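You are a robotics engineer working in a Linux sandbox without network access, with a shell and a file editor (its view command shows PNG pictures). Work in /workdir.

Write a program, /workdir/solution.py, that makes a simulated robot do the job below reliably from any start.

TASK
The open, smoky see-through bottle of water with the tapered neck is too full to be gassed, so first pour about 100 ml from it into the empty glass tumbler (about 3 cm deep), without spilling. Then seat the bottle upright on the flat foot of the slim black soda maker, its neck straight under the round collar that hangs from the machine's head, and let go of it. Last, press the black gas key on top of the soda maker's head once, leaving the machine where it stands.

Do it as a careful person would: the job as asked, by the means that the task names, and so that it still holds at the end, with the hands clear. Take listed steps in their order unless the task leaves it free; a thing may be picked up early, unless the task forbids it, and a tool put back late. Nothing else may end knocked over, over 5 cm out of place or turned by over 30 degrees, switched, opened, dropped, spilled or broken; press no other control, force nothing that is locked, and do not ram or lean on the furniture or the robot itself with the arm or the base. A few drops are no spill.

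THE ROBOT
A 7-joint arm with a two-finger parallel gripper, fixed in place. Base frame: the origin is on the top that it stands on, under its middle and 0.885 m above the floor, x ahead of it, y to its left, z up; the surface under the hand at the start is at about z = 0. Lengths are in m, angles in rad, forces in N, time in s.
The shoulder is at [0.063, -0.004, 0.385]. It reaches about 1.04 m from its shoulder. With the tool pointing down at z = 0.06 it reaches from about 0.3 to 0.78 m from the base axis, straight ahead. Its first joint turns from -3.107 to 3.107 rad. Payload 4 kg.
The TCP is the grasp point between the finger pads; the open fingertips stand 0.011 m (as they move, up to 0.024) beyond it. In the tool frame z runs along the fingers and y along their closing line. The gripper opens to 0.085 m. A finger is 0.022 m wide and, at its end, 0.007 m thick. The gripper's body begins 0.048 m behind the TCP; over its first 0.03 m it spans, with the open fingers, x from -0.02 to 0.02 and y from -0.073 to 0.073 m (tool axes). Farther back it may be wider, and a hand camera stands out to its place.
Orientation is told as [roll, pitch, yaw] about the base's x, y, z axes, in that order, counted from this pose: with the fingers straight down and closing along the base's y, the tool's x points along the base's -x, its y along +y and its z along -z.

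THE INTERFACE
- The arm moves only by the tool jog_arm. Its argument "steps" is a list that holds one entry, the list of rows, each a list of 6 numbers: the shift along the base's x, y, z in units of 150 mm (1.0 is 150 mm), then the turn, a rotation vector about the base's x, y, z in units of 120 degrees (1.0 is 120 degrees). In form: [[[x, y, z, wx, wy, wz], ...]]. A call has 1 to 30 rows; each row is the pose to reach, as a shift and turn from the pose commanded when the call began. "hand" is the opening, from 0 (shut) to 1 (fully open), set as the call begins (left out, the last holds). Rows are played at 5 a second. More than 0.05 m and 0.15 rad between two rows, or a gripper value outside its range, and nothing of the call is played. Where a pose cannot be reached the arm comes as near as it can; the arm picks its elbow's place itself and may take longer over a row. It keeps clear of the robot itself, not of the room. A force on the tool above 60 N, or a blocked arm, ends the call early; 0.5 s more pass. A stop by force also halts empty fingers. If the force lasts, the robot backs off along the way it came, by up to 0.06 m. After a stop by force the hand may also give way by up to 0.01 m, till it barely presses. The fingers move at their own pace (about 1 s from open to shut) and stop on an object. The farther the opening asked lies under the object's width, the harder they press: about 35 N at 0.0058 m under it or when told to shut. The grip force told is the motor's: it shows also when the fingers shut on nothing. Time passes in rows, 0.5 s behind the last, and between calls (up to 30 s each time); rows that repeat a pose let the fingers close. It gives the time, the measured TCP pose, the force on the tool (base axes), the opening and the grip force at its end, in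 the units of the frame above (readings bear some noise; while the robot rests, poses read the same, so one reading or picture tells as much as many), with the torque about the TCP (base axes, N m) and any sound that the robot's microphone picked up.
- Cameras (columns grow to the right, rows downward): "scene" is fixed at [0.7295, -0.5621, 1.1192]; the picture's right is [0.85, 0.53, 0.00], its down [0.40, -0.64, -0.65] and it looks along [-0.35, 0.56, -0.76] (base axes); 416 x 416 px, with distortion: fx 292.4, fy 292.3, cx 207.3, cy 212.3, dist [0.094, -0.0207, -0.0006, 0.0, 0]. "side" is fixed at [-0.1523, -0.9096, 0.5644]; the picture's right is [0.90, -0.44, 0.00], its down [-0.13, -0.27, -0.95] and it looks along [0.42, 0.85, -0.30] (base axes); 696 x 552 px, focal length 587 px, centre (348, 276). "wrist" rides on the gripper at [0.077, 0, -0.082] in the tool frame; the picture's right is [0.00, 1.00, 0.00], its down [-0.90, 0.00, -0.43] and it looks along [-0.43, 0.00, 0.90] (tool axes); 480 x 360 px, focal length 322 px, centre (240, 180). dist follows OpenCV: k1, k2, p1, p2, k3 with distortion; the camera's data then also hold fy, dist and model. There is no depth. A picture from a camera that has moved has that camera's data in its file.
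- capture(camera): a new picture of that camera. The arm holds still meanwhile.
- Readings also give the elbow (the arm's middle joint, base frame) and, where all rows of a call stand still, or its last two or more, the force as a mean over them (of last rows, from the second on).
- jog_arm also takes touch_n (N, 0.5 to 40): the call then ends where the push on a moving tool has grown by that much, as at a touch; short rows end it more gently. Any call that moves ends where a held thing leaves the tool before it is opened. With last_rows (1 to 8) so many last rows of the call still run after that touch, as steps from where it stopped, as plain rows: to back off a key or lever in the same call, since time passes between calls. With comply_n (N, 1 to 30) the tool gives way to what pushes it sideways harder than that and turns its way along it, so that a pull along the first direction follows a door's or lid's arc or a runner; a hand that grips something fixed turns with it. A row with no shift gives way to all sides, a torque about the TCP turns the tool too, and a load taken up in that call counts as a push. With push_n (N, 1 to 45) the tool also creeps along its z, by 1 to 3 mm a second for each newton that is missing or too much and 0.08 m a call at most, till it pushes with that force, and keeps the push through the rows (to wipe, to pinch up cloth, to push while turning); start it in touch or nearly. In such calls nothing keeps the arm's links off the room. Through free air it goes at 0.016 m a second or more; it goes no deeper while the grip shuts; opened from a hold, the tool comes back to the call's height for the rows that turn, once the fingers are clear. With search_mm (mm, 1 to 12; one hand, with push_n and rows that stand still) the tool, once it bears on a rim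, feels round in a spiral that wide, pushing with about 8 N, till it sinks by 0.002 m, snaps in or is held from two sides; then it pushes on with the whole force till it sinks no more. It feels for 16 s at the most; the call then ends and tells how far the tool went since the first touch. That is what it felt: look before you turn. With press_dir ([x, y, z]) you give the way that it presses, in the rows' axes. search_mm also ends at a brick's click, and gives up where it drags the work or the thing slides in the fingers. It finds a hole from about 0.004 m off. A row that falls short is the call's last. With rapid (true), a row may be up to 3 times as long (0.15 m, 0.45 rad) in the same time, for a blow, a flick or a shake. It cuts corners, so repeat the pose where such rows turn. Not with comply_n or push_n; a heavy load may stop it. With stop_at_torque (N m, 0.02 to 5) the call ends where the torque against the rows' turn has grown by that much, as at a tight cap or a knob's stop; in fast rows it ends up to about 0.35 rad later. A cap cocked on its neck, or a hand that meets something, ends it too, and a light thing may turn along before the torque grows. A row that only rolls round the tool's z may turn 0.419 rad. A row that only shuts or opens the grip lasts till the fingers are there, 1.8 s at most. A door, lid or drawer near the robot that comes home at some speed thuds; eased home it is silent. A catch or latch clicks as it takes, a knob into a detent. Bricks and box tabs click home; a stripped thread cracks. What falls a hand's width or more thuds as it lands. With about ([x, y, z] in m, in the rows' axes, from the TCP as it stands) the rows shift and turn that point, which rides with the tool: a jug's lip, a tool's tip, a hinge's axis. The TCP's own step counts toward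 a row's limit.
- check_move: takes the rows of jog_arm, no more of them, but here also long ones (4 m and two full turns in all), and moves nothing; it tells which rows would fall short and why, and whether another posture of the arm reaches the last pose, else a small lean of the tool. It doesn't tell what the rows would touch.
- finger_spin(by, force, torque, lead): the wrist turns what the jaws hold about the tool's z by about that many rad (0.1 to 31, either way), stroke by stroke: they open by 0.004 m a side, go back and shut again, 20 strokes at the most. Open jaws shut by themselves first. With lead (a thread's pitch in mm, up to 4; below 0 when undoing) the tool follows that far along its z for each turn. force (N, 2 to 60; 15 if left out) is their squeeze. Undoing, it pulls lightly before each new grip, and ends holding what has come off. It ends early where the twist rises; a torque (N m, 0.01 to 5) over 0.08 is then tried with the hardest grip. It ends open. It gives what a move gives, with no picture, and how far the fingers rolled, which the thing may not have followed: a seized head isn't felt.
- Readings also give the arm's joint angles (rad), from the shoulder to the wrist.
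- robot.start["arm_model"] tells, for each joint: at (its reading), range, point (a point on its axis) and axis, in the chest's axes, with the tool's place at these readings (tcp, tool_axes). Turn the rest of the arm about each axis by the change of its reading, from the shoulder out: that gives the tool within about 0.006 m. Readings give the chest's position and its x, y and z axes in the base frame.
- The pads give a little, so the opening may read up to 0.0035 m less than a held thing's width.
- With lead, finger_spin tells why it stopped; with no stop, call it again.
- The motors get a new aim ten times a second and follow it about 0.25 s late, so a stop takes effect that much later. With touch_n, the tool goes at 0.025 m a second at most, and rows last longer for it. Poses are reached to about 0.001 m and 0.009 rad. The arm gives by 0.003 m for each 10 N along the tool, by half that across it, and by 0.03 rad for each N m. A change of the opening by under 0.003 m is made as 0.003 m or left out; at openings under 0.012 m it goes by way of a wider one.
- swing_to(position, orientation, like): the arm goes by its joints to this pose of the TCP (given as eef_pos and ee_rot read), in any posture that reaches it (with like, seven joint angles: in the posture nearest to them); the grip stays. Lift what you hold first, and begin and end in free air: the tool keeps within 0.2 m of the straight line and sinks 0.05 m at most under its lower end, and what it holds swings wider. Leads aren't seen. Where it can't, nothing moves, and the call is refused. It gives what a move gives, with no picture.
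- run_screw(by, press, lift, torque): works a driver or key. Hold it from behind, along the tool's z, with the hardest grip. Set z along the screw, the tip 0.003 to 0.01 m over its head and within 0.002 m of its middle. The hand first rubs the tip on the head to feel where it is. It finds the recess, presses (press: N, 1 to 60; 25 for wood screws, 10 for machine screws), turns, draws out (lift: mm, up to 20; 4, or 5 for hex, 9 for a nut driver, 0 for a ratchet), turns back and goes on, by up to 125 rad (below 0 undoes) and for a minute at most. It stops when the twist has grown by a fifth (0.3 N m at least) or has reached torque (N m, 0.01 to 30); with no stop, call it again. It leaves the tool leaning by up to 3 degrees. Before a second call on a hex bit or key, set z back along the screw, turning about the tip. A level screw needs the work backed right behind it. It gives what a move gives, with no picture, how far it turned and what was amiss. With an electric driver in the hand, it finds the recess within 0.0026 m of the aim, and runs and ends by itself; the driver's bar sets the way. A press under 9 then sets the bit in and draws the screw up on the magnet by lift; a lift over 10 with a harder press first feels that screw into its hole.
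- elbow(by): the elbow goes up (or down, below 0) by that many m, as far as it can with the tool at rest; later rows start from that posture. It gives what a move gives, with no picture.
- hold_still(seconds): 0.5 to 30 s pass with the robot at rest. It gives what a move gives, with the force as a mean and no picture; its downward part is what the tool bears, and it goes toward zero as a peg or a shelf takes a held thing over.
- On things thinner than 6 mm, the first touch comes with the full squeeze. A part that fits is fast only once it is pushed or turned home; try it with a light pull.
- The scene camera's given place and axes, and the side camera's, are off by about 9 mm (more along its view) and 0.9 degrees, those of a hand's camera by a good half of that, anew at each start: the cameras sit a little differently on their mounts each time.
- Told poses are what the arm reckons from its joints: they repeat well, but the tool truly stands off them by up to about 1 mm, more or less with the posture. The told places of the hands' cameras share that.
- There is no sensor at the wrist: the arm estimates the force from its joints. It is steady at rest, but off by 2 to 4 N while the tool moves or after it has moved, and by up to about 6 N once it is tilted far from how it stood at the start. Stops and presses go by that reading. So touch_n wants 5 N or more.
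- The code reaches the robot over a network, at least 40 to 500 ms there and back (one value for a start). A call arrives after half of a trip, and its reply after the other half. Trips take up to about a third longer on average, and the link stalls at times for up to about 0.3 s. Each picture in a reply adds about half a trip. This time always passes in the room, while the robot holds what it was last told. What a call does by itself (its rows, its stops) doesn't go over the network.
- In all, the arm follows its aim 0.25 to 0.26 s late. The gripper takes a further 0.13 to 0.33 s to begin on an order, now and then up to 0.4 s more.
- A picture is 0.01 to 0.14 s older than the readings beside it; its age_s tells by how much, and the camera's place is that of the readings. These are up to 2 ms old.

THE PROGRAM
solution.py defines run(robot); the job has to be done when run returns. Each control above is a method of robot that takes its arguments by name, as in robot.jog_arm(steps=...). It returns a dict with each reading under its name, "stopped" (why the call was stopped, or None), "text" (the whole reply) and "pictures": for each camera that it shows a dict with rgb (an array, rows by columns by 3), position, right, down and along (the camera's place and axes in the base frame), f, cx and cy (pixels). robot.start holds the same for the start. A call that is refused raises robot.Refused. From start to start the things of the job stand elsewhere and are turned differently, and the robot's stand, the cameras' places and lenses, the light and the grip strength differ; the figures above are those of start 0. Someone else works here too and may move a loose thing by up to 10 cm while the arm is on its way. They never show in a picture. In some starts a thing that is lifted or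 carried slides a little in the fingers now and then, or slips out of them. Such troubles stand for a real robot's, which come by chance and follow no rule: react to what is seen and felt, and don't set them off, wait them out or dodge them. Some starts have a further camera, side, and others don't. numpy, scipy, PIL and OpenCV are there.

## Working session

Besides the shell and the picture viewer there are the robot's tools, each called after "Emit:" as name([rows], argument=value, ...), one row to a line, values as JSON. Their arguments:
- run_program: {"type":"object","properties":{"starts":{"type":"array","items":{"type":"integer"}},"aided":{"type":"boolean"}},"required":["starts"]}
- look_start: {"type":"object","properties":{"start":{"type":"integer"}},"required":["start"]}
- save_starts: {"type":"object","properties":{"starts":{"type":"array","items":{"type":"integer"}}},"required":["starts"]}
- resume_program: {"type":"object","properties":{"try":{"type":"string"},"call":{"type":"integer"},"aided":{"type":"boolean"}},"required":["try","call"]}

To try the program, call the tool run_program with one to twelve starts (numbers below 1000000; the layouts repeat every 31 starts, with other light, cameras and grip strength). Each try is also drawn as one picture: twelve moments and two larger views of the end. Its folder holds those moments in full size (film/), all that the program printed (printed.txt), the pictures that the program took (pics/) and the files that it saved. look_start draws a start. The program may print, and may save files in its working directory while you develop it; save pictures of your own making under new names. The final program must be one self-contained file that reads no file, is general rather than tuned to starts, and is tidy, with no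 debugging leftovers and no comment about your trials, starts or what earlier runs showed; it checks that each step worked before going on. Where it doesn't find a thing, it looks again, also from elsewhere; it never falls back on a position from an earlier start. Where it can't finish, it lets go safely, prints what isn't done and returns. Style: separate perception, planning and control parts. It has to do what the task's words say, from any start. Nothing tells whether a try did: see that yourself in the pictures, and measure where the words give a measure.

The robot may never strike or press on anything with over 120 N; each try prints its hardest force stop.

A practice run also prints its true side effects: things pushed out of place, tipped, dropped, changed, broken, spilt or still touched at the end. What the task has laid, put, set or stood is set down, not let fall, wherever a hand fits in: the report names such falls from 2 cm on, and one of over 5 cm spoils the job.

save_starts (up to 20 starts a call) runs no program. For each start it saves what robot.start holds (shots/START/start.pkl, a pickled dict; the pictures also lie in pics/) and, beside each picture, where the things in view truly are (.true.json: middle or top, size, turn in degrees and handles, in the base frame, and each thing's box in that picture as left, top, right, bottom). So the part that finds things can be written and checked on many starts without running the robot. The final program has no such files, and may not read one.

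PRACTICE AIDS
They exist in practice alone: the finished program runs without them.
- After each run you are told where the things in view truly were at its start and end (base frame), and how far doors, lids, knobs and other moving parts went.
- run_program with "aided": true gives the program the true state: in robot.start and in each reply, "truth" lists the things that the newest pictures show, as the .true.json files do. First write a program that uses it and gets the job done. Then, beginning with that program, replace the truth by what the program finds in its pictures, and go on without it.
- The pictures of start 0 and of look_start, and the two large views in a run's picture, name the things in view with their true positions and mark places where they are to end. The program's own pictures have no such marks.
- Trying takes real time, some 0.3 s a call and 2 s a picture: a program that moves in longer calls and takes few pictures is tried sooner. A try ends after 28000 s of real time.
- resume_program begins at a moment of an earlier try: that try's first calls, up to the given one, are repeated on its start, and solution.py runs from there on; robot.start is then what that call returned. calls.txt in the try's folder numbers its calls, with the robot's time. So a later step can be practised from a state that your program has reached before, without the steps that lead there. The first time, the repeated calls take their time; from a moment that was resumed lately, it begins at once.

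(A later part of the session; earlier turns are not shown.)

```bash
cd /workdir && cat src/e_motion.py src/f_look.py
```

```text
# ---------------------------------------------------------------------------
# Control: single motions
# ---------------------------------------------------------------------------

class Driver:
    """Sends motions to the robot and keeps its newest readings."""

    def __init__(self, robot):
        self.robot, self.arm, self.reading = robot, Arm(robot.start), robot.start
        self.clicks = 0

    @property
    def q(self):
        return np.array(self.reading["joint angles"])

    @property
    def tcp(self):
        return np.array(self.reading["eef_pos"])

    @property
    def axes(self):
        return Rotation.from_euler("xyz", self.reading["ee_rot"]).as_matrix() @ TOOL_DOWN

    @property
    def opening(self):
        return self.reading["opening"]

    def _call(self, control, **arguments):
        try:
            self.reading = control(**arguments)
        except self.robot.Refused as refusal:
            raise Trouble(f"the robot refused a motion ({refusal})") from None
        self.clicks += "click" in str(self.reading.get("heard"))
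        return self.reading["stopped"]

    def swing(self, route):
        for q in swing_stops(self.arm, route):
            tcp, tool = (part[0] for part in self.arm.forward(q)[:2])
            with warnings.catch_warnings():
                warnings.simplefilter("ignore")
                angles = Rotation.from_matrix(tool @ TOOL_DOWN).as_euler("xyz")
            try:
                stop = self._call(self.robot.swing_to, position=tcp.tolist(), orientation=angles.tolist(),
                                  like=q.tolist())
            except Trouble:
                stop = self.glide(*self.arm.forward(joint_line(self.q, q)[1:])[:2])
            if stop:
                raise Trouble(f"a swing was stopped ({stop})")

    def play(self, position, axes, **options):
        """Plays poses as the rows of one call. Returns why the robot stopped early, or None."""
        rows = np.hstack([(position - self.tcp) / 0.15, rotvec_of(axes @ self.axes.T) / rad(120)])
        return self._call(self.robot.jog_arm, steps=[rows.tolist()], **options)

    def glide(self, position, axes, speed=0.12, spin=0.45, **options):
        """Moves on through the poses, easing in and out. Returns why the robot stopped early, or None."""
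        position = np.vstack([self.tcp, position])
        turns = Rotation.from_matrix(np.concatenate([self.axes[None], np.reshape(axes, (-1, 3, 3))]))
        times = np.r_[0, np.cumsum(1e-6 + np.maximum(np.linalg.norm(np.diff(position, axis=0), axis=1) / speed,
                                                     (turns[1:] * turns[:-1].inv()).magnitude() / spin))]
        ends = np.linspace(0, times[-1], int(times[-1] / 3.7) + 2)
        for begin, end in zip(ends, ends[1:]):
            rows = int((end - begin) * np.pi / 2 / 0.2) + 1
            at = np.minimum(begin + (end - begin) * np.sin(np.pi / 2 * np.arange(1, rows + 1) / rows) ** 2, end)
            stop = self.play(np.column_stack([np.interp(at, times, axis) for axis in position.T]),
                             Slerp(times, turns)(at).as_matrix(), **options)
            if stop:
                return stop
        return None

    def set_opening(self, width):
        self._call(self.robot.jog_arm, steps=[[[0.0] * 6]], hand=float(np.clip(width / FULL_OPENING, 0, 1)))

    def wait(self, seconds):
        self._call(self.robot.hold_still, seconds=seconds)

    def picture(self, camera="wrist"):
        return self.robot.capture(camera=camera)["pictures"][camera]


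# ---------------------------------------------------------------------------
# Control: looking
# ---------------------------------------------------------------------------

# Rounds of high views, as (azimuth, pitch, roll) of the tool in degrees.
SURVEYS = [[(65, 68, 0), (65, 33, 0), (38, 40, 20), (15, 68, 0), (10, 33, 0), (-40, 68, 0)],
           [(-85, 60, 0), (-35, 35, 0), (-10, 55, -25), (40, 68, 0), (50, 50, -25), (100, 55, 0)],
           [(135, 55, 0), (100, 30, 0), (25, 50, 0), (-70, 35, 0), (-130, 55, 0)]]
ALL_ROUND = rad(np.arange(-180.0, 180.0, 15.0))


class Looker:
    """Moves the open hand's camera about and keeps the scene up to date."""

    def __init__(self, driver, rng):
        self.driver, self.rng, self.scene = driver, rng, Scene()
        self.pictures, self.mount, self.rounds = [], None, 0
        self.overview, self.sightings, self.level = [], [], None
        self.tumbler_doubted, self.false_alarms = False, 0

    def view(self):
        self.pictures.append(self.driver.picture())
        return View(self.pictures[-1]).set_mount(self.mount)

    def calibrate(self):
        self.mount = calibrate_mount(self.pictures[:12], self.mount)

    def survey(self):
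        """Takes a new round of views from high over everything."""
        driver, pictures = self.driver, []
        space = Space(driver.arm, UNSEEN_SOLIDS if self.scene.station is None else self.scene.solids_but())
        for azimuth, pitch, roll in rad(SURVEYS[self.rounds % len(SURVEYS)]):
            out = np.array([0.0, 0.04, 0.08, 0.12])
            position = [0.06, 0.0, 0.56] + (0.66 - 0.27 * pitch + out)[:, None] * heading(azimuth)
            try:
                route, _ = route_to_any(space, driver.q, position, tool_axes(azimuth + 0 * out, pitch, roll),
                                        self.rng, 5 * out)
            except Trouble:
                continue
            driver.swing(route)
            pictures.append(driver.picture())
        self.rounds += 1
        self.pictures += pictures
        self.calibrate()
        self.overview = [View(picture).set_mount(self.mount) for picture in pictures]

    def look_at(self, name, outline, pose, height, azimuths, dips, distances, doubtful=()):
        """A view of a thing's supposed pose, from where little of its outline is hidden."""
        driver = self.driver
        position, axes = camera_poses(on_table(pose, height), azimuths, rad(dips), distances)
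        others, hidden = self.scene.solids_but(name) + STAND_SOLIDS + BASE_COLUMN, []
        for eye in position + axes @ CAMERA_PLACE:
            points = outline(pose[None], eye)[0][0]
            sight = eye + np.linspace(0.0, 0.98, 25)[:, None, None] * (points - eye)
            hidden.append((distance_to(others, sight) < 0.003).any(0).mean())
        space = Space(driver.arm, self.scene.solids_but() + list(doubtful))
        route, _ = route_to_any(space, driver.q, position, axes, self.rng,
                                5 * np.array(hidden) + self.rng.normal(0, 0.1, len(hidden)))
        driver.swing(route)
        return self.view()

    def find_all(self):
        views = []
        for _ in SURVEYS:
            self.survey()
            views += self.overview
            pose = find_station(views)
            if pose is not None:
                break
        else:
            raise Trouble("the soda maker was not found")
        self.overview = views
        self.scene = Scene(pose, pose, placed(CANISTER_BAY, pose)[:2])
        self.find_bottle()
        self.find_tumbler()

    def _search(self, name, candidates, close_view, locate):
        """Looks closely at the likely places of a loose thing; first where it stood last, then all over."""
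        last = getattr(self.scene, name)
        for attempt in range(4):
            if attempt == 0 and last is not None:
                places = [last]
            else:
                if attempt:
                    self.survey()
                places = candidates(self.overview, self.scene.solids_but(name) + unfit_ground(self.scene.station))
            for place in places:
                for _ in range(2):
                    setattr(self.scene, name, place)
                    try:
                        view = close_view(place)
                    except Trouble:
                        break
                    if locate(view):
                        return
                    seen = candidates([view], self.scene.solids_but(name) + unfit_ground(self.scene.station))
                    if not seen:
                        break
                    place = seen[0]
            setattr(self.scene, name, last)
        raise Trouble(f"the {name} was not found standing on the table")

    def find_bottle(self):
        def close_view(place):
            return self.look_at("bottle", bottle_outline, place, 0.11, ALL_ROUND, (42, 52), (0.33, 0.38),
                                [post(place, 0.12, (0.0, 0.2))])
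        self._search("bottle", bottle_candidates, close_view, self.locate_bottle)

    def find_tumbler(self):
        def close_view(place):
            return self.look_at("tumbler", tumbler_outline, place, 0.08, ALL_ROUND, (55, 68), (0.3, 0.36),
                                [post(self.scene.bottle, 0.1, (0.0, 0.2))])
        before = self.scene.tumbler
        self._search("tumbler", tumbler_candidates, close_view, self.locate_tumbler)
        if before is not None:
            self.false_alarms = self.false_alarms + 1 if np.linalg.norm(self.scene.tumbler - before) < 0.006 else 0
        self.tumbler_doubted = False

    def locate_bottle(self, view):
        """Refines the bottle's place in a close view. Tells whether it is there."""
        scene = self.scene
        view = view.relative_to(scene.ground(scene.bottle) * UP, np.eye(3))
        place, share = search_near([view], bottle_outline, scene.bottle,
                                   scene.solids_but("bottle", "tumbler", "maker"), 0.021)
        stands_out = share >= 0.7
        level = self.level or water_level([(view, place if stands_out else scene.bottle)])
        if level is None:
            return False
        if not stands_out:
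            place, score = find_standing(view, scene.bottle, level)
            if score < 0.4:
                return False
        scene.bottle = place
        self.sightings.append((view, place))
        self.level = water_level(self.sightings[:3]) or level
        return True

    def locate_tumbler(self, view):
        """Refines the tumbler's place in a close view. Tells whether it is there."""
        place, share = fit_outline([view], tumbler_outline, self.scene.tumbler, self.scene.solids_but("tumbler"),
                                   line=True)
        if share < 0.55:
            return False
        self.scene.tumbler = place
        return True

    def check_tumbler(self, view, bottle_base, bottle_axes):
        """Notes a doubt if the view should show the tumbler beside the bottle, but doesn't."""
        near = np.linalg.norm(view.eye[:2] - self.scene.tumbler) < 0.35
        if near and self.false_alarms < 2 and rim_missing(view, self.scene.tumbler, bottle_base, bottle_axes):
            self.tumbler_doubted = True

    def locate_maker(self, view):
        """Refines the soda maker's place by its foot, with the bottle on it. Tells whether it is there."""
        scene = self.scene
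        maker, share = fit_outline([view], soda_maker_outline, scene.maker, scene.solids_but("maker"), reaches=(6, 3, 2))
        return share > 0.5 and np.linalg.norm(maker[:2] - scene.maker[:2]) < 0.004

    def find_maker(self):
        """Refines the poses of the soda maker and the canister beside it in close views."""
        scene, views = self.scene, []
        for dips in ((40, 46, 52), (58, 64, 70), (35, 45, 55, 65)):
            try:
                views.append(self.look_at("maker", soda_maker_outline, scene.maker, 0.13,
                                          scene.maker[2] + rad(np.arange(0, 26, 5)), dips, (0.38, 0.44, 0.5)))
            except Trouble:
                continue
            maker, share = fit_outline(views, soda_maker_outline, scene.maker, scene.solids_but("maker"))
            if share < 0.55:
                maker, share = search_near(views, soda_maker_outline, scene.maker, scene.solids_but("maker"), 0.1)
            if share >= 0.55:
                break
        else:
            raise Trouble("the soda maker was not found from close by")
        scene.maker = maker
        for distance in (0.007, 0.11):
            canister, share = search_near(views, canister_outline, scene.canister, scene.solids_but("canister"), distance)
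            if share > 0.5:
                scene.canister = canister
                return

    def forget_water(self):
        self.sightings, self.level = [], None

    def held_shift(self, grip):
        """How the bottle has shifted from this grip, or None if it isn't seen. Checks the tumbler as well."""
        view = View(self.driver.picture(), open_hand=False).set_mount(self.mount)
        base, axes = grip.frame(self.driver.tcp, self.driver.axes)
        shift, score = find_held(view.relative_to(base, axes), grip.height, self.level if axes[2, 2] > 0.99 else None)
        self.check_tumbler(view, base, axes)
        return shift if score > 0.3 else None
```

```bash
cd /workdir && cat src/g_job.py; cat tmp/log.py
```

```text
# ---------------------------------------------------------------------------
# Control: handling the bottle
# ---------------------------------------------------------------------------

class Slipped(Trouble):
    """The bottle has to be taken anew."""


class Handler:
    """Takes, carries and sets down the bottle."""

    def __init__(self, robot):
        self.rng = np.random.default_rng(0)
        self.driver = Driver(robot)
        self.arm = self.driver.arm
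        self.looker = Looker(self.driver, self.rng)
        self.facing = False  # whether the open hand stands before the bottle and has seen it
        self.meant_grip = self.grip = None

    @property
    def scene(self):
        return self.looker.scene

    @property
    def place(self):
        return self.grip.place(self.driver.tcp, self.driver.axes)

    @property
    def azimuth(self):
        return np.arctan2(self.driver.axes[1, 2], self.driver.axes[0, 2])

    @property
    def holding(self):
        return self.grip is not None and self.driver.opening > 2 * BODY_RADIUS - 0.012

    def move_if_free(self, position, axes):
        """Moves the empty hand through the poses if nothing is in the way. Tells whether it did."""
        space = Space(self.arm, self.scene.solids_but(), self.driver.opening)
        if not np.isfinite(space.track(self.driver.q[None], position[None], axes[None])[1]):
            return False
        self.facing = False
        if self.driver.glide(position, axes):
            raise Trouble("the empty hand met something")
        return True

    def rise(self):
        for lift in (0.16, 0.08):
            position = self.driver.tcp + np.linspace(0, lift, 6)[:, None] * UP
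            if self.move_if_free(position, np.tile(self.driver.axes, (6, 1, 1))):
                return

    def look_ahead(self):
        """From before the bottle, checks its place; looks for it if it isn't there."""
        self.facing = self.looker.locate_bottle(self.looker.view())
        if not self.facing:
            self.rise()
            self.looker.find_bottle()

    def plan(self, goals):
        """The best carry to one of the goals, if possible from where the hand is; None if there is none."""
        def carry_from(azimuth):
            starts = grasp_starts(self.arm, self.scene, goals.grip, self.driver.q, self.rng, azimuth)
            return plan_carry(goals.grip.space(self.arm, self.scene), starts, goals, self.rng)

        best, here = carry_from(None), carry_from(self.azimuth) if self.facing else None
        if here is not None and (best is None or here.cost < best.cost + 2.0):
            return replace(here, before=None)
        return best

    def face_bottle(self, carry):
        """Brings the hand before the bottle. Tells whether the carry still fits what is seen from there."""
        if carry.before is not None:
            route = joint_route(Space(self.arm, self.scene.solids_but()), self.driver.q, carry.before, self.rng)
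            if route is None:
                return False
            self.driver.swing(route)
            self.look_ahead()
        shift = self.scene.bottle - carry.places[0, :2]
        carry.places[:, :2] += np.linspace(1, 0, len(carry.places))[:, None] * shift
        return self.facing and np.linalg.norm(shift) < 0.008

    def line_up(self, make_goals, longest=np.inf):
        """Moves the bottle till an easy carry leads to one of the goals. Gives that carry, with the hand ready."""
        staged = 0
        for _ in range(12):
            goals = make_goals(self.arm, self.scene, self.rng)
            least = (goals.risks + goals.costs).min()
            if not np.isfinite(least):
                continue
            carry = self.plan(goals)
            last = carry is not None and (staged > 1 or carry.span < longest and carry.cost < least + 12)
            if not last:
                carry = self.plan(staging_goals(self.arm, self.scene, goals, self.rng)) or carry
            if carry is None or not self.face_bottle(carry):
                continue
            if last:
                return carry
            try:
                self.carry(carry)
                staged += 1
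            except Slipped:
                pass
            self.set_down()
            self.look_ahead()
        raise Trouble("there is no free way for the bottle")

    def move(self, position, axes, **options):
        """Moves the held bottle. Tells whether it came to a touch that was asked for."""
        stop = self.driver.glide(position, axes, **options)
        if not self.holding:
            raise Slipped("the bottle left the fingers")
        if stop and "touch_n" not in options:
            raise Slipped(f"the bottle's motion was stopped ({stop})")
        return bool(stop)

    def check_grip(self, most):
        """Follows up how the bottle lies in the fingers. Tells whether it has shifted."""
        shift, score = self.looker.held_shift(self.grip)
        if score < 0.25:
            raise Slipped("the bottle is not seen in the fingers")
        if (np.abs(shift[[0, 2, 3]]) < [0.004, 0.0025, rad(2.5)]).all():
            return False
        self.grip = self.grip.shifted(shift)
        if self.grip.height - self.meant_grip.height > most or abs(self.grip.pitch - self.meant_grip.pitch) > rad(7):
            raise Slipped("the bottle slid in the fingers")
        return True

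    def move_checked(self, places, most, **options):
        """Carries the bottle through the places, and makes up at the last one for its shift in the fingers."""
        for _ in range(4):
            if self.move(*self.grip.poses(places), **options):
                raise Slipped("the bottle met something")
            if not self.check_grip(most):
                return
            places, options = places[-1:], dict(options, speed=0.05)
        raise Slipped("the bottle keeps sliding")

    def grasp(self, grip, place):
        driver = self.driver
        self.facing = False
        stop = (driver.glide(*grip.poses(backed_off(place, [APPROACH - 0.01, 0.06])))
                or driver.glide(*grip.poses(place[None]), speed=0.05))
        self.meant_grip = self.grip = grip
        if stop:
            raise Slipped(f"the hand was stopped on its way to the bottle ({stop})")
        driver.set_opening(0.0)
        if abs(driver.opening - 2 * BODY_RADIUS) > 0.007:
            raise Slipped("the fingers did not close on the bottle")

    def carry(self, carry, most=0.018):
        """Takes the bottle and carries it, with a look at the grip after each stretch."""
        self.grasp(carry.grip, at_height(carry.places[0], 0.0))
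        way = np.r_[0, np.cumsum(np.linalg.norm(np.diff(carry.places, axis=0) * [1, 1, 1, 0.2], axis=1))]
        stretch = np.ceil(way / (way[-1] + 1e-9) * np.ceil(way[-1] / 0.25))
        for part in np.unique(stretch):
            self.move_checked(carry.places[stretch == part], most)

    def set_down(self):
        """Lowers the bottle till it touches, lets go and backs off."""
        driver, place = self.driver, self.place
        ground = self.scene.ground(place)
        if self.holding and place[2] > ground + 0.005:
            driver.glide(*self.grip.poses(at_height(place, ground + 0.004)[None]), speed=0.025, touch_n=8.0)
        for depth in (0.006, 0.014):
            if not self.holding or driver.glide(*self.grip.poses(at_height(place, ground - depth)[None]),
                                                speed=0.012, touch_n=6.0):
                break
        driver.set_opening(RELEASE_OPENING if ground else FULL_OPENING)
        self.scene.bottle, self.grip = place[:2], None
        position, axes = self.meant_grip.poses(backed_off(at_height(place, ground), [APPROACH]))
        if driver.glide(np.vstack([driver.tcp - 0.06 * heading(place[3]), position]),
                        np.array([driver.axes, axes[0]]), speed=0.07):
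            raise Trouble("the hand was stopped as it left the bottle")
        if ground:
            driver.set_opening(FULL_OPENING)


# ---------------------------------------------------------------------------
# Control: the job
# ---------------------------------------------------------------------------

POUR_ML, POUR_SHORT_ML = 100.0, 12.0
POUR_HEAD = rad(1.35)  # the tilt that keeps the water running over the lip
CHECK_TILT = rad(56)
SEAT_TOLERANCE = 0.006


class Job(Handler):
    def find(self):
        self.looker.find_all()

    def glance_at_tumbler(self):
        """From before the bottle, turns the hand a little to see the tumbler. Tells whether it is still in place."""
        driver, looker, before = self.driver, self.looker, self.scene.tumbler
        tcp, axes = driver.tcp, driver.axes
        wrist, side = tcp - 0.3 * axes[:, 2], np.sign(np.cross(axes[:, 2], on_table(before) - tcp)[2])
        spins = turn(side * rad([3.0, 6.0, 9.0])[:, None] * UP)
        turned = self.move_if_free(wrist + spins @ (tcp - wrist), spins @ axes)
        view = looker.view()
        if turned:
            driver.glide(tcp, axes)
        self.facing = True
        if looker.has_tumbler_in(view) and looker.locate_tumbler(view):
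            return np.linalg.norm(self.scene.tumbler - before) < 0.01
        self.facing = False
        self.rise()
        looker.find_tumbler()
        return False

    @property
    def tilted(self):
        return np.arccos(np.clip(self.grip.frame(self.driver.tcp, self.driver.axes)[1][2, 2], -1, 1))

    def tilt(self, place, end, **options):
        tilts = np.linspace(self.tilted, end, int(abs(end - self.tilted) / rad(3)) + 2)[1:]
        position, axes = pour_poses(self.grip, place[None], self.scene.tumbler, tilts)
        self.move(position[0], axes[0], **options)

    def pour_out(self, place, tilt):
        """Tilts the bottle over the tumbler, lets it run and stands it upright again. Gives the tilt reached."""
        dry = min(CHECK_TILT, tilt - rad(15))
        try:
            self.tilt(place, dry)
            self.check_grip(0.028)
            self.tilt(place, tilt - rad(9), spin=0.3)
            self.looker.sightings = []
            self.tilt(place, tilt - rad(0.7), spin=0.06)
            self.tilt(place, tilt, spin=0.03)
            self.driver.wait(5.0)
            return self.tilted
        finally:
            self.tilt(place, min(self.tilted, dry))
            try:
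                self.check_grip(np.inf)
            finally:
                self.tilt(place, 0.0)

    def pour(self):
        full, reached, slips, misses = None, None, 0, 0
        for _ in range(14):
            carry = self.line_up(pour_goals, longest=0.1)
            if misses < 2 and not self.glance_at_tumbler():
                misses += 1
                continue
            water = self.looker.water()
            full, misses = full or water, 0
            aim = tilt_keeping(full - POUR_ML) + POUR_HEAD
            if reached is not None:
                aim = min(reached + 0.8 * (tilt_keeping(full - POUR_ML) - tilt_keeping(water)), aim + rad(2))
            try:
                self.carry(carry, 0.008 if slips < 3 else 0.02)
                reached = self.pour_out(carry.places[-1], aim)
            except Slipped:
                slips += 1
            self.set_down()
            self.look_ahead()
            if full - self.looker.water() > POUR_ML - POUR_SHORT_ML:
                return
        raise Trouble("too little water came out")

    def slide_in(self, azimuth, runs):
        """Brings the bottle over the foot by stages; backs out with it if that fails."""
        try:
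            for place in seat_places(self.scene.maker, azimuth, runs):
                self.move_checked(place[None], 0.028, speed=0.025, touch_n=12.0)
        except Slipped:
            if self.holding:
                run = (on_table(self.scene.maker) - self.place[:3]) @ heading(self.scene.maker[2])
                self.move(*self.grip.poses(seat_places(self.scene.maker, azimuth, np.linspace(run, SEAT_RUN, 5))),
                          speed=0.04)
            raise

    def seat(self):
        scene = self.scene
        self.rise()
        self.looker.find_maker()
        self.facing = False
        for _ in range(8):
            try:
                if scene.ground(scene.bottle) and self.facing:
                    self.driver.set_opening(RELEASE_OPENING)
                    self.grasp(CARRYING_GRIP, np.r_[scene.bottle, FOOT_TOP, self.azimuth])
                    self.slide_in(self.azimuth, [0.0])
                else:
                    carry = self.line_up(seat_goals)
                    self.carry(carry)
                    self.slide_in(carry.places[-1, 3], [SEAT_RUN, 0.08, 0.05, 0.0])
            except Slipped:
                pass
            self.set_down()
            self.look_ahead()
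            if np.linalg.norm(scene.bottle - scene.maker[:2]) < SEAT_TOLERANCE:
                return
        raise Trouble("the bottle did not come to stand under the collar")

    def press_key(self):
        driver = self.driver
        self.rise()
        driver.set_opening(0.0)
        position, axes, cost = key_poses(self.scene.maker, [0.05, 0.01, -0.014])
        space = Space(self.arm, self.scene.solids_but(), 0.0)
        route, k = route_to_any(space, driver.q, position[:, 0], axes[:, 0], self.rng, cost, margin=0.02)
        driver.swing(route)
        driver.glide(position[k, 1:2], axes[k, 1:2], speed=0.05)
        touched = driver.glide(position[k, 2:], axes[k, 2:], speed=0.012, touch_n=15.0)
        driver.glide(position[k, :1], axes[k, :1], speed=0.06)
        self.rise()
        if not touched:
            raise Trouble("the key was not felt")


def run(robot):
    job = Job(robot)
    steps = [("finding the things", job.find), ("pouring the water", job.pour),
             ("seating the bottle", job.seat), ("pressing the gas key", job.press_key)]
    for done, (_, step) in enumerate(steps):
        try:
            step()
        except Trouble as trouble:
            print(f"Not done: {', '.join(name for name, _ in steps[done:])} ({trouble}).")
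            with contextlib.suppress(Trouble):
                if job.grip is not None:
                    job.set_down()
            return


# ---- dev logging (not part of the final program)
import pickle, time, traceback, functools
_LOG = open("log.txt", "w")
_DATA = []
_STATE = dict(depth=0, clock=0.0, truth=None)
np.set_printoptions(precision=4, suppress=True, linewidth=200)


def _log(*a):
    print("%6.1f" % _STATE["clock"], "  " * _STATE["depth"], *a, file=_LOG, flush=True)


def _short(v):
    if isinstance(v, np.ndarray):
        return str(np.round(v, 4).tolist()) if v.size <= 7 else f"<{v.shape}>"
    if isinstance(v, (tuple, list)):
        return "(" + ", ".join(_short(x) for x in v[:4]) + ")"
    if isinstance(v, Grip):
        return "Grip(%.4f %.1f %.4f)" % (v.height, np.degrees(v.pitch), v.ahead)
    if isinstance(v, Goals):
        return "Goals(%d, %.1f)" % (len(v.places), (v.risks + v.costs).min())
    if isinstance(v, Carry):
        return f"Carry({'here ' if v.before is None else ''}{_short(v.places[0])}->{_short(v.places[-1])} cost {v.cost:.1f})"
    if isinstance(v, (float, np.floating)):
        return "%.4f" % v
    if callable(v):
        return getattr(v, "__name__", "?")
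    if isinstance(v, (View, Job, Looker, Driver, Space, Scene)):
        return ""
    return str(v)[:80]


def _wrap(owner, name, enter=True):
    f = owner[name] if isinstance(owner, dict) else getattr(owner, name)

    @functools.wraps(f)
    def g(*a, **k):
        args = " ".join(_short(x) for x in a if not isinstance(x, list)) + " " + " ".join(f"{n}={_short(x)}" for n, x in k.items())
        if enter:
            _log(">", name, args)
        _STATE["depth"] += 1
        t = time.process_time()
        try:
            r = f(*a, **k)
        except Exception as e:
            _STATE["depth"] -= 1
            _log("!", name, type(e).__name__, e)
            raise
        _STATE["depth"] -= 1
        if r is not None or not enter:
            _log("<", name, "" if enter else args, "=", _short(r), "cpu %.1f" % (time.process_time() - t))
        return r
    if isinstance(owner, dict):
        owner[name] = g
    else:
        setattr(owner, name, g)


for _c in (Job, Handler, Looker):
    for _n, _f in list(vars(_c).items()):
        if callable(_f) and not _n.startswith("__") and _n not in ("view", "move", "has_tumbler_in", "move_if_free", "move_checked"):
            _wrap(_c, _n, _n not in ("plan", "held_shift", "check_grip", "locate_bottle", "locate_tumbler", "water"))
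for _n in ("find_station", "water_level", "search_near", "fit_outline", "bottle_candidates", "tumbler_candidates", "calibrate_mount"):
    _wrap(globals(), _n, False)


def _truth(reply):
    t = reply.get("truth")
    if not t:
        return None
    return t


_call0, _picture0 = Driver._call, Driver.picture


def _call(self, control, **arguments):
    stop = _call0(self, control, **arguments)
    r = self.reading
    _STATE["clock"] = r["clock"]
    _STATE["calls"] = _STATE.get("calls", 0) + 1
    opts = {k: v for k, v in arguments.items() if k not in ("steps", "position", "orientation", "like")}
    _log(". #%d" % _STATE["calls"], "swing" if "like" in arguments else "rows %d" % len(arguments["steps"][0]) if "steps" in arguments else "", opts or "",
         "tcp", _short(self.tcp), "F", np.round(r["contact_force"], 1).tolist(), "op %.4f" % r["opening"], "STOP " + str(stop) if stop else "",
         "SOUND " + str(r.get("sound")) if r.get("sound") else "")
    _DATA.append(("call", _STATE["calls"], {k: v for k, v in r.items() if k != "pictures"}))
    return stop


def _picture(self, camera="wrist"):
    reply = self.robot.capture(camera=camera)
    _STATE["calls"] = _STATE.get("calls", 0) + 1
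    pic = reply["pictures"][camera]
    truth = reply.get("truth")
    _DATA.append(("pic", _STATE["calls"], dict(pic=pic, tcp=self.tcp, axes=self.axes, truth=truth, camera=camera, grip=getattr(_STATE.get("job"), "grip", None).__dict__ if getattr(_STATE.get("job"), "grip", None) else None)))
    note = ""
    if truth:
        for t in (truth if isinstance(truth, list) else []):
            if t.get("name") in ("soda bottle", "tumbler"):
                note += f" {t['name']} {t.get('centre')} {t.get('tilt') or ''}"
    _log(". #%d picture" % _STATE["calls"], camera, note)
    return pic


Driver._call, Driver.picture = _call, _picture
_init0 = Job.__init__


def _init(self, robot):
    _init0(self, robot)
    _STATE["job"] = self


Job.__init__ = _init
_run0 = run


def run(robot):
    try:
        _run0(robot)
    except Exception:
        _log(traceback.format_exc())
        print(traceback.format_exc()[-400:])
    finally:
        job = _STATE.get("job")
        _log("scene", job.scene)
        pickle.dump((robot.start, _DATA, job.looker.mount, dict(vars(job.scene))), open("data.pkl", "wb"))
```

```bash
cd /workdir; cat tmp/L.sh; cat tmp/r0.py tmp/r1.py tmp/p2.py tmp/p4.py tmp/q1.py tmp/h1.py build.py; tmp/L.sh 009_start7 170 | head -330
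```

```text
#!/bin/bash
# brief log of a run
grep -v "^ *[0-9.]* *\. #" /workdir/runs/$1/log.txt | sed 's/ cpu [0-9.]*//; s/  */ /g' | cut -c1-${2:-160}
exec(open('/workdir/tmp/p2.py').read())
class Run:
    def __init__(s,name):
        s.start,s.D,s.mount,sc=pickle.load(open(glob.glob(f'/workdir/runs/{name}/data.pkl')[0],'rb')); s.scene=Scene(**sc)
        s.pics={n:d for k,n,d in s.D if k=='pic'}; s.calls={n:d for k,n,d in s.D if k=='call'}
    def view(s,n,open_hand=True): return View(s.pics[n]['pic'],open_hand).set_mount(s.mount)
    def truth(s,n): return {t['name']:t for t in s.pics[n]['truth'] or []}
def montage(ims,cols,path='/workdir/tmp/v.png'):
    ims=list(ims)
    while len(ims)%cols: ims.append(np.zeros_like(ims[0]))
    cv2.imwrite(path,np.vstack([np.hstack(ims[i:i+cols]) for i in range(0,len(ims),cols)]))
def label(im,t): cv2.putText(im,str(t),(4,16),cv2.FONT_HERSHEY_SIMPLEX,0.55,(0,255,255),1,cv2.LINE_AA); return im
exec(open('/workdir/tmp/r0.py').read())
ims=[]
for a in sys.argv[2:]:
    run,n=a.split(':'); R=Run(run); n=int(n); ims.append(label(up(R.view(n),1,0.55),a))
montage(ims,int(sys.argv[1]))
exec(open('/workdir/tmp/dev.py').read())
def scene_of(s):
    T={}
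    for f in glob.glob(f'/workdir/shots/{s}/pics/*.true.json')+glob.glob(f'/workdir/shots/{s}/*.true.json'):
        d=json.load(open(f))
        for t in (d if isinstance(d,list) else d.get('things',[])): T[t['name']]=t
    pose,bo,tu=truth_of(T)
    return Scene(pose,pose,placed([0.005,-0.111,0],pose)[:2],bo,tu)
def load(s):
    start=pickle.load(open(f'/workdir/shots/{s}/start.pkl','rb')); return start,Arm(start),scene_of(s)
exec(open('/workdir/tmp/p2.py').read())
def plan(arm,sc,q,g,rng,az=None):
    return plan_carry(g.grip.space(arm,sc),grasp_starts(arm,sc,g.grip,q,rng,az),g,rng)
f=lambda c:'None' if c is None else '%.1f/%.2f'%(c.cost,c.span)
for s in map(int,sys.argv[1:]):
    start,arm,sc=load(s)
    rng=np.random.default_rng(0); q=np.array(start['joint angles']); t=time.time()
    print(s,end=' | ')
    for name,goals in (('pour',pour_goals),('seat',seat_goals)):
        g=goals(arm,sc,rng); print(name,'best %.1f'%(g.risks+g.costs).min(),'direct',f(plan(arm,sc,q,g,rng)),end=' ')
        c=plan(arm,sc,q,staging_goals(arm,sc,g,rng),rng); print('stage',f(c),end=' ')
        if c is None: break
        sc.bottle=c.places[-1,:2]; c=plan(arm,sc,q,g,rng); print('then',f(c),end=' ')
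        if c is None: break
        if name=='pour':
            sc.bottle=c.places[-1,:2]; d=sc.tumbler-sc.bottle; print('side %d'%round(np.degrees(wrap(np.arctan2(d[1],d[0])-c.places[-1,3]))),end=' | ')
    print('%.1fs'%(time.time()-t))
exec(open('/workdir/tmp/p2.py').read())
for s in range(20):
    start,arm,scene=load(s); q=np.array(start['joint angles']); rng=np.random.default_rng(0)
    space=Space(arm,UNSEEN_SOLIDS); out=[]
    print(s,np.round(q,2),np.round(start['eef_pos'],2),'gap %.3f'%space.clearance(q[None])[0],end=' | ')
    for azimuth,pitch,roll in rad(SURVEYS[0]):
        o=np.array([0,.04,.08,.12]); position=[0.06,0,0.56]+(0.66-0.27*pitch+o)[:,None]*heading(azimuth)
        t=time.process_time()
        try: route,_=route_to_any(space,q,position,tool_axes(azimuth+0*o,pitch,roll),rng,5*o)
        except Trouble: print('X',end=' '); continue
        print('%d/%.1f'%(len(route),sum(np.abs(b-a).max() for a,b in zip(route,route[1:]))),end=' '); q=route[-1]
    print()
exec(open('/workdir/tmp/r0.py').read())
import re
def held_set(names):
    out=[]
    for name in names:
        R=Run(name); level=None; lv={}
        for line in open(f'/workdir/runs/{name}/log.txt'):
            m=re.search(r'< water += ([0-9.]+)',line)
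            if m: level=brentq(lambda l: water_volume(l)-float(m.group(1)),0.02,0.2)
            m=re.search(r'#(\d+) picture',line)
            if m: lv[int(m.group(1))]=level
        first=[v for v in lv.values() if v][0]
        for n,d in R.pics.items():
            if not d['grip']: continue
            T=R.truth(n).get('soda bottle')
            if T is None: continue
            g=Grip(**d['grip']); base,axes=g.frame(d['tcp'],d['axes'])
            c=(np.array(T['centre'])-base)@axes-[0,0,0.111]
            tilt=np.degrees(np.arccos(min(axes[2,2],1)))
            out.append(dict(name=name,n=n,grip=g,view=R.view(n,False),base=base,axes=axes,c=c,tilt=tilt,ttilt=T['tilt'],level=lv[n] or first,tcp=d['tcp'],tool=d['axes'],yaw=T.get('yaw'),op=R.calls.get(n-1,{}).get('opening'),gf=R.calls.get(n-1,{}).get('grip_force')))
    return out
if __name__=='__main__' and len(sys.argv)>1 and sys.argv[1]=='list':
    for h in held_set(['008_start0','009_start0','009_start7','009_start9']):
        g=h['grip']
        print(h['name'],h['n'],'grip %.4f %.1f %.4f'%(g.height,np.degrees(g.pitch),g.ahead),'c',np.round(h['c']*1000,1),'tilt %.1f true %s'%(h['tilt'],h['ttilt']),'lev %.4f'%h['level'],h['op'],h['gf'])
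import sys,glob
parts=sorted(glob.glob('/workdir/src/*.py'))
def source(extra=()):
    return ''.join(open(p).read() for p in list(parts)+list(extra))
if __name__=='__main__':
    open('/workdir/solution.py','w').write(source(sys.argv[1:]).rstrip()+'\n')
 0.0 > find 
 0.0 > find_all 
 0.0 > survey 
 34.5 > calibrate 
 34.5 < calibrate_mount None = [-0.0024, 0.0017, 0.0017, 0.008, -0.0026, -0.0053]
 34.5 < fit_outline station_outline reaches=(4, 3, 2) = ([0.488, 0.5414, 0.7864], 0.8658)
 34.5 < find_station = [0.488, 0.5414, 0.7864]
 34.5 > find_bottle 
 34.5 > _search bottle bottle_candidates close_view locate_bottle 
 34.5 < bottle_candidates = ([0.134, 0.398], [0.092, 0.866])
 34.5 > look_at bottle bottle_outline [0.134, 0.398] 0.1100 <(24,)> (42, 52) (0.3300, 0.3800) 
 68.5 < look_at = 
 68.5 < fit_outline bottle_outline [0.148, 0.391] = ([0.1481, 0.3921], 1.0000)
 68.5 < search_near bottle_outline [0.134, 0.398] 0.0210 = ([0.1481, 0.3921], 1.0000)
 68.5 < water_level = 0.1180
 68.5 < locate_bottle = True
 68.5 > find_tumbler 
 68.5 > _search tumbler tumbler_candidates close_view locate_tumbler 
 68.5 < tumbler_candidates = ([0.208, 0.256])
 68.5 > look_at tumbler tumbler_outline [0.208, 0.256] 0.0800 <(24,)> (55, 68) (0.3000, 0.3600) 
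 73.0 < look_at = 
 73.0 < fit_outline tumbler_outline [0.208, 0.256] line=True = ([0.2074, 0.2552], 0.8611)
 73.0 < locate_tumbler = True
 73.0 > pour 
 73.0 > line_up pour_goals longest=0.1000
 73.0 < plan Goals(480, 2.7) = Carry([0.1481, 0.3921, 0.015, 2.9671]->[0.3026, 0.3282, 0.015, 2.2253] cost 11.8)
 73.0 < plan Goals(400, 3.7) = Carry([0.1481, 0.3921, 0.015, 2.8798]->[0.3026, 0.3282, 0.015, 2.5283] cost 9.3)
 73.0 > face_bottle Carry([0.1481, 0.3921, 0.015, 2.8798]->[0.3026, 0.3282, 0.015, 2.5283] cost 9.3) 
 78.6 > look_ahead 
 78.6 < fit_outline bottle_outline [0.1481, 0.3921] = ([0.1488, 0.3916], 0.9032)
 78.6 < search_near bottle_outline [0.1481, 0.3921] 0.0210 = ([0.1488, 0.3916], 0.9032)
 78.6 < water_level = 0.1183
 78.6 < locate_bottle = True
 78.6 < face_bottle = True
 78.6 > carry Carry([0.1488, 0.3916, 0.015, 2.8798]->[0.3026, 0.3282, 0.015, 2.5283] cost 9.3) 
 78.6 > grasp Grip(0.1000 18.0 0.0080) [0.1488, 0.3916, 0.0, 2.8798] 
 86.5 < held_shift Grip(0.1000 18.0 0.0080) = ([0.0003, -0.0008, 0.0007, -0.0248, -0.0028], 0.6596)
 86.5 < check_grip 0.0180 = False
 91.0 < held_shift Grip(0.1000 18.0 0.0080) = ([0.0013, -0.0009, 0.0006, -0.0136, 0.0011], 0.7093)
 91.0 < check_grip 0.0180 = False
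 91.0 > set_down 
 100.1 > look_ahead 
 100.1 < fit_outline bottle_outline [0.31, 0.3283] = ([0.3025, 0.3302], 0.9310)
 100.1 < search_near bottle_outline [0.303, 0.3283] 0.0210 = ([0.3025, 0.3302], 0.9310)
 100.1 < water_level = 0.1175
 100.1 < locate_bottle = True
 100.1 < plan Goals(480, 2.7) = Carry([0.3025, 0.3302, 0.015, 2.3562]->[0.3026, 0.3282, 0.015, 2.2253] cost 6.3)
 100.1 > face_bottle Carry([0.3025, 0.3302, 0.015, 2.3562]->[0.3026, 0.3282, 0.015, 2.2253] cost 6.3) 
 122.7 > look_ahead 
 122.7 < fit_outline bottle_outline [0.2955, 0.3302] = ([0.3021, 0.33], 0.7586)
 122.7 < search_near bottle_outline [0.3025, 0.3302] 0.0210 = ([0.3021, 0.33], 0.7586)
 122.7 < water_level = 0.1178
 122.7 < locate_bottle = True
 122.7 < face_bottle = True
 122.7 < line_up = Carry([0.3021, 0.33, 0.015, 2.3562]->[0.3026, 0.3282, 0.015, 2.2253] cost 6.3)
 122.7 > glance_at_tumbler 
 127.5 < fit_outline tumbler_outline [0.2074, 0.2552] line=True = ([0.2071, 0.2551], 0.5909)
 127.5 < locate_tumbler = True
 127.5 < glance_at_tumbler = True
 127.5 < water_level = 0.1180
 127.5 < water = 472.2945
 127.5 > carry Carry([0.3021, 0.33, 0.015, 2.3562]->[0.3026, 0.3282, 0.015, 2.2253] cost 6.3) 0.0080 
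 127.5 > grasp Grip(0.0830 13.0 0.0080) [0.3021, 0.33, 0.0, 2.3562] 
 135.0 < held_shift Grip(0.0830 13.0 0.0080) = ([0.0002, -0.0008, 0.0001, -0.0038, -0.0032], 0.7015)
 135.0 < check_grip 0.0080 = False
 137.0 < held_shift Grip(0.0830 13.0 0.0080) = ([0.0004, -0.0006, -0.0007, -0.0065, -0.0016], 0.7339)
 137.0 < check_grip 0.0080 = False
 137.0 > pour_out [0.3026, 0.3282, 0.015, 2.2253] 1.4609 
 137.0 > tilt [0.3026, 0.3282, 0.015, 2.2253] 0.9774 
 141.8 < held_shift Grip(0.0830 13.0 0.0080) = ([0.0001, -0.0009, -0.0006, 0.0195, -0.0053], 0.5623)
 141.8 < check_grip 0.0280 = False
 141.8 > tilt [0.3026, 0.3282, 0.015, 2.2253] 1.3038 spin=0.3000
 145.0 > tilt [0.3026, 0.3282, 0.015, 2.2253] 1.4486 spin=0.0600
 149.6 > tilt [0.3026, 0.3282, 0.015, 2.2253] 1.4609 spin=0.0300
 156.9 > tilt [0.3026, 0.3282, 0.015, 2.2253] 0.9774 
 159.4 < held_shift Grip(0.0830 13.0 0.0080) = ([0.0005, -0.0015, -0.0009, -0.0026, -0.004], 0.5209)
 159.4 < check_grip inf = False
 159.4 > tilt [0.3026, 0.3282, 0.015, 2.2253] 0.0000 
 164.4 < pour_out = 1.4569
 164.4 > set_down 
 172.6 > look_ahead 
 172.6 < fit_outline bottle_outline [0.297, 0.3354] = ([0.3031, 0.3291], 0.8966)
 172.6 < search_near bottle_outline [0.304, 0.3284] 0.0210 = ([0.3031, 0.3291], 0.8966)
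 172.6 < water_level = 0.0980
 172.6 < locate_bottle = True
 172.6 < water_level = 0.0980
 172.6 < water = 390.8644
 172.6 > line_up pour_goals longest=0.1000
 172.6 < plan Goals(480, 2.7) = Carry(here [0.3031, 0.3291, 0.015, 2.2273]->[0.3023, 0.3281, 0.015, 2.2253] cost 5.4)
 172.6 > face_bottle Carry(here [0.3031, 0.3291, 0.015, 2.2273]->[0.3023, 0.3281, 0.015, 2.2253] cost 5.4) 
 172.6 < face_bottle = True
 172.6 < line_up = Carry(here [0.3031, 0.3291, 0.015, 2.2273]->[0.3023, 0.3281, 0.015, 2.2253] cost 5.4)
 172.6 > glance_at_tumbler 
 178.7 < fit_outline tumbler_outline [0.2071, 0.2551] line=True = ([0.2076, 0.2549], 0.5909)
 178.7 < locate_tumbler = True
 178.7 < glance_at_tumbler = True
 178.7 < water_level = 0.0980
 178.7 < water = 390.8644
 178.7 > carry Carry(here [0.3031, 0.3291, 0.015, 2.2273]->[0.3023, 0.3281, 0.015, 2.2253] cost 5.4) 0.0080 
 178.7 > grasp Grip(0.0830 13.0 0.0080) [0.3031, 0.3291, 0.0, 2.2273] 
 186.2 < held_shift Grip(0.0830 13.0 0.0080) = ([-0.0, -0.0003, 0.0003, -0.0096, -0.0006], 0.7515)
 186.2 < check_grip 0.0080 = False
 188.4 < held_shift Grip(0.0830 13.0 0.0080) = ([-0.0001, -0.0001, 0.0001, -0.0183, -0.0005], 0.7422)
 188.4 < check_grip 0.0080 = False
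 188.4 > pour_out [0.3023, 0.3281, 0.015, 2.2253] 1.4660 
 188.4 > tilt [0.3023, 0.3281, 0.015, 2.2253] 0.9774 
 193.4 < held_shift Grip(0.0830 13.0 0.0080) = ([-0.0006, -0.0008, 0.0004, 0.0121, -0.0018], 0.6190)
 193.4 < check_grip 0.0280 = False
 193.4 > tilt [0.3023, 0.3281, 0.015, 2.2253] 1.3089 spin=0.3000
 196.6 > tilt [0.3023, 0.3281, 0.015, 2.2253] 1.4538 spin=0.0600
 201.2 > tilt [0.3023, 0.3281, 0.015, 2.2253] 1.4660 spin=0.0300
 208.3 > tilt [0.3023, 0.3281, 0.015, 2.2253] 0.9774 
 210.8 < held_shift Grip(0.0830 13.0 0.0080) = ([-0.0005, -0.0011, -0.0002, 0.0083, 0.0004], 0.5726)
 210.8 < check_grip inf = False
 210.8 > tilt [0.3023, 0.3281, 0.015, 2.2253] 0.0000 
 215.8 < pour_out = 1.4640
 215.8 > set_down 
 224.0 > look_ahead 
 224.0 < fit_outline bottle_outline [0.3013, 0.3351] = ([0.3021, 0.3288], 0.8621)
 224.0 < search_near bottle_outline [0.3013, 0.3281] 0.0210 = ([0.3021, 0.3288], 0.8621)
 224.0 < water_level = 0.0898
 224.0 < locate_bottle = True
 224.0 < water_level = 0.0898
 224.0 < water = 357.2745
 224.0 > seat 
 224.0 > rise 
 227.5 > find_maker 
 227.5 > look_at maker soda_maker_outline [0.488, 0.5414, 0.7864] 0.1300 [0.7864, 0.8736, 0.9609, 1.0482, 1.1354, 1.2227] (40, 46, 52) (0.3800, 0.4400, 0.5000) 
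 231.7 < look_at = 
 231.7 < fit_outline soda_maker_outline [0.488, 0.5414, 0.7864] = ([0.4878, 0.5411, 0.782], 0.8065)
 231.7 < fit_outline canister_outline [0.5701, 0.4595] = ([0.5687, 0.4665], 0.9655)
 231.7 < search_near canister_outline [0.5701, 0.4665] 0.0070 = ([0.5687, 0.4665], 0.9655)
 231.7 > line_up seat_goals 
 231.7 < plan Goals(40, 8.8) = Carry([0.3021, 0.3288, 0.015, 2.2689]->[0.4062, 0.46, 0.015, 0.8606] cost 15.5)
 231.7 > face_bottle Carry([0.3021, 0.3288, 0.015, 2.2689]->[0.4062, 0.46, 0.015, 0.8606] cost 15.5) 
 238.4 > look_ahead 
 238.4 < fit_outline bottle_outline [0.3021, 0.3218] = ([0.302, 0.3292], 0.8966)
 238.4 < search_near bottle_outline [0.3021, 0.3288] 0.0210 = ([0.302, 0.3292], 0.8966)
 238.4 < water_level = 0.0898
 238.4 < locate_bottle = True
 238.4 < face_bottle = True
 238.4 < line_up = Carry([0.302, 0.3292, 0.015, 2.2689]->[0.4062, 0.46, 0.015, 0.8606] cost 15.5)
 238.4 > carry Carry([0.302, 0.3292, 0.015, 2.2689]->[0.4062, 0.46, 0.015, 0.8606] cost 15.5) 
 238.4 > grasp Grip(0.1000 18.0 0.0080) [0.302, 0.3292, 0.0, 2.2689] 
 246.2 < held_shift Grip(0.1000 18.0 0.0080) = ([-0.0008, -0.0007, 0.0002, -0.0038, 0.0015], 0.7098)
 246.2 < check_grip 0.0180 = False
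 250.0 < held_shift Grip(0.1000 18.0 0.0080) = ([-0.001, -0.0001, -0.0012, -0.0202, 0.0036], 0.6060)
 250.0 < check_grip 0.0180 = False
 254.3 < held_shift Grip(0.1000 18.0 0.0080) = ([-0.0005, 0.0004, 0.0, -0.0066, 0.0009], 0.5504)
 254.3 < check_grip 0.0180 = False
 254.3 > slide_in 0.8606 
 256.6 < held_shift Grip(0.1000 18.0 0.0080) = ([-0.0006, 0.0, -0.0011, -0.014, -0.0019], 0.5685)
 256.6 < check_grip 0.0280 = False
 260.2 < held_shift Grip(0.1000 18.0 0.0080) = ([-0.0002, 0.0005, -0.0003, -0.0179, -0.0026], 0.5517)
 260.2 < check_grip 0.0280 = False
 263.6 < held_shift Grip(0.1000 18.0 0.0080) = ([-0.0007, 0.0002, -0.0003, -0.017, 0.0003], 0.5645)
 263.6 < check_grip 0.0280 = False
 268.2 < held_shift Grip(0.1000 18.0 0.0080) = ([-0.0011, 0.0002, -0.0009, -0.014, -0.0014], 0.6854)
 268.2 < check_grip 0.0280 = False
 268.2 > set_down 
 276.7 > look_ahead 
 276.7 < fit_outline bottle_outline [0.5019, 0.5555] = ([0.4864, 0.5406], 0.6129)
 276.7 < search_near bottle_outline [0.4879, 0.5415] 0.0210 = ([0.4864, 0.5406], 0.6129)
 276.7 < water_level = 0.0913
 276.7 < locate_bottle = True
 276.7 > press_key 
 276.7 > rise 
 302.1 > rise 
 305.1 ! press_key Trouble the key was not felt
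 305.1 scene Scene(station=array([0.488 , 0.5414, 0.7864]), maker=array([0.4878, 0.5411, 0.782 ]), canister=array([0.5687, 0.4665]), bottle=array([0.4864, 0.5406]), tumbl
```

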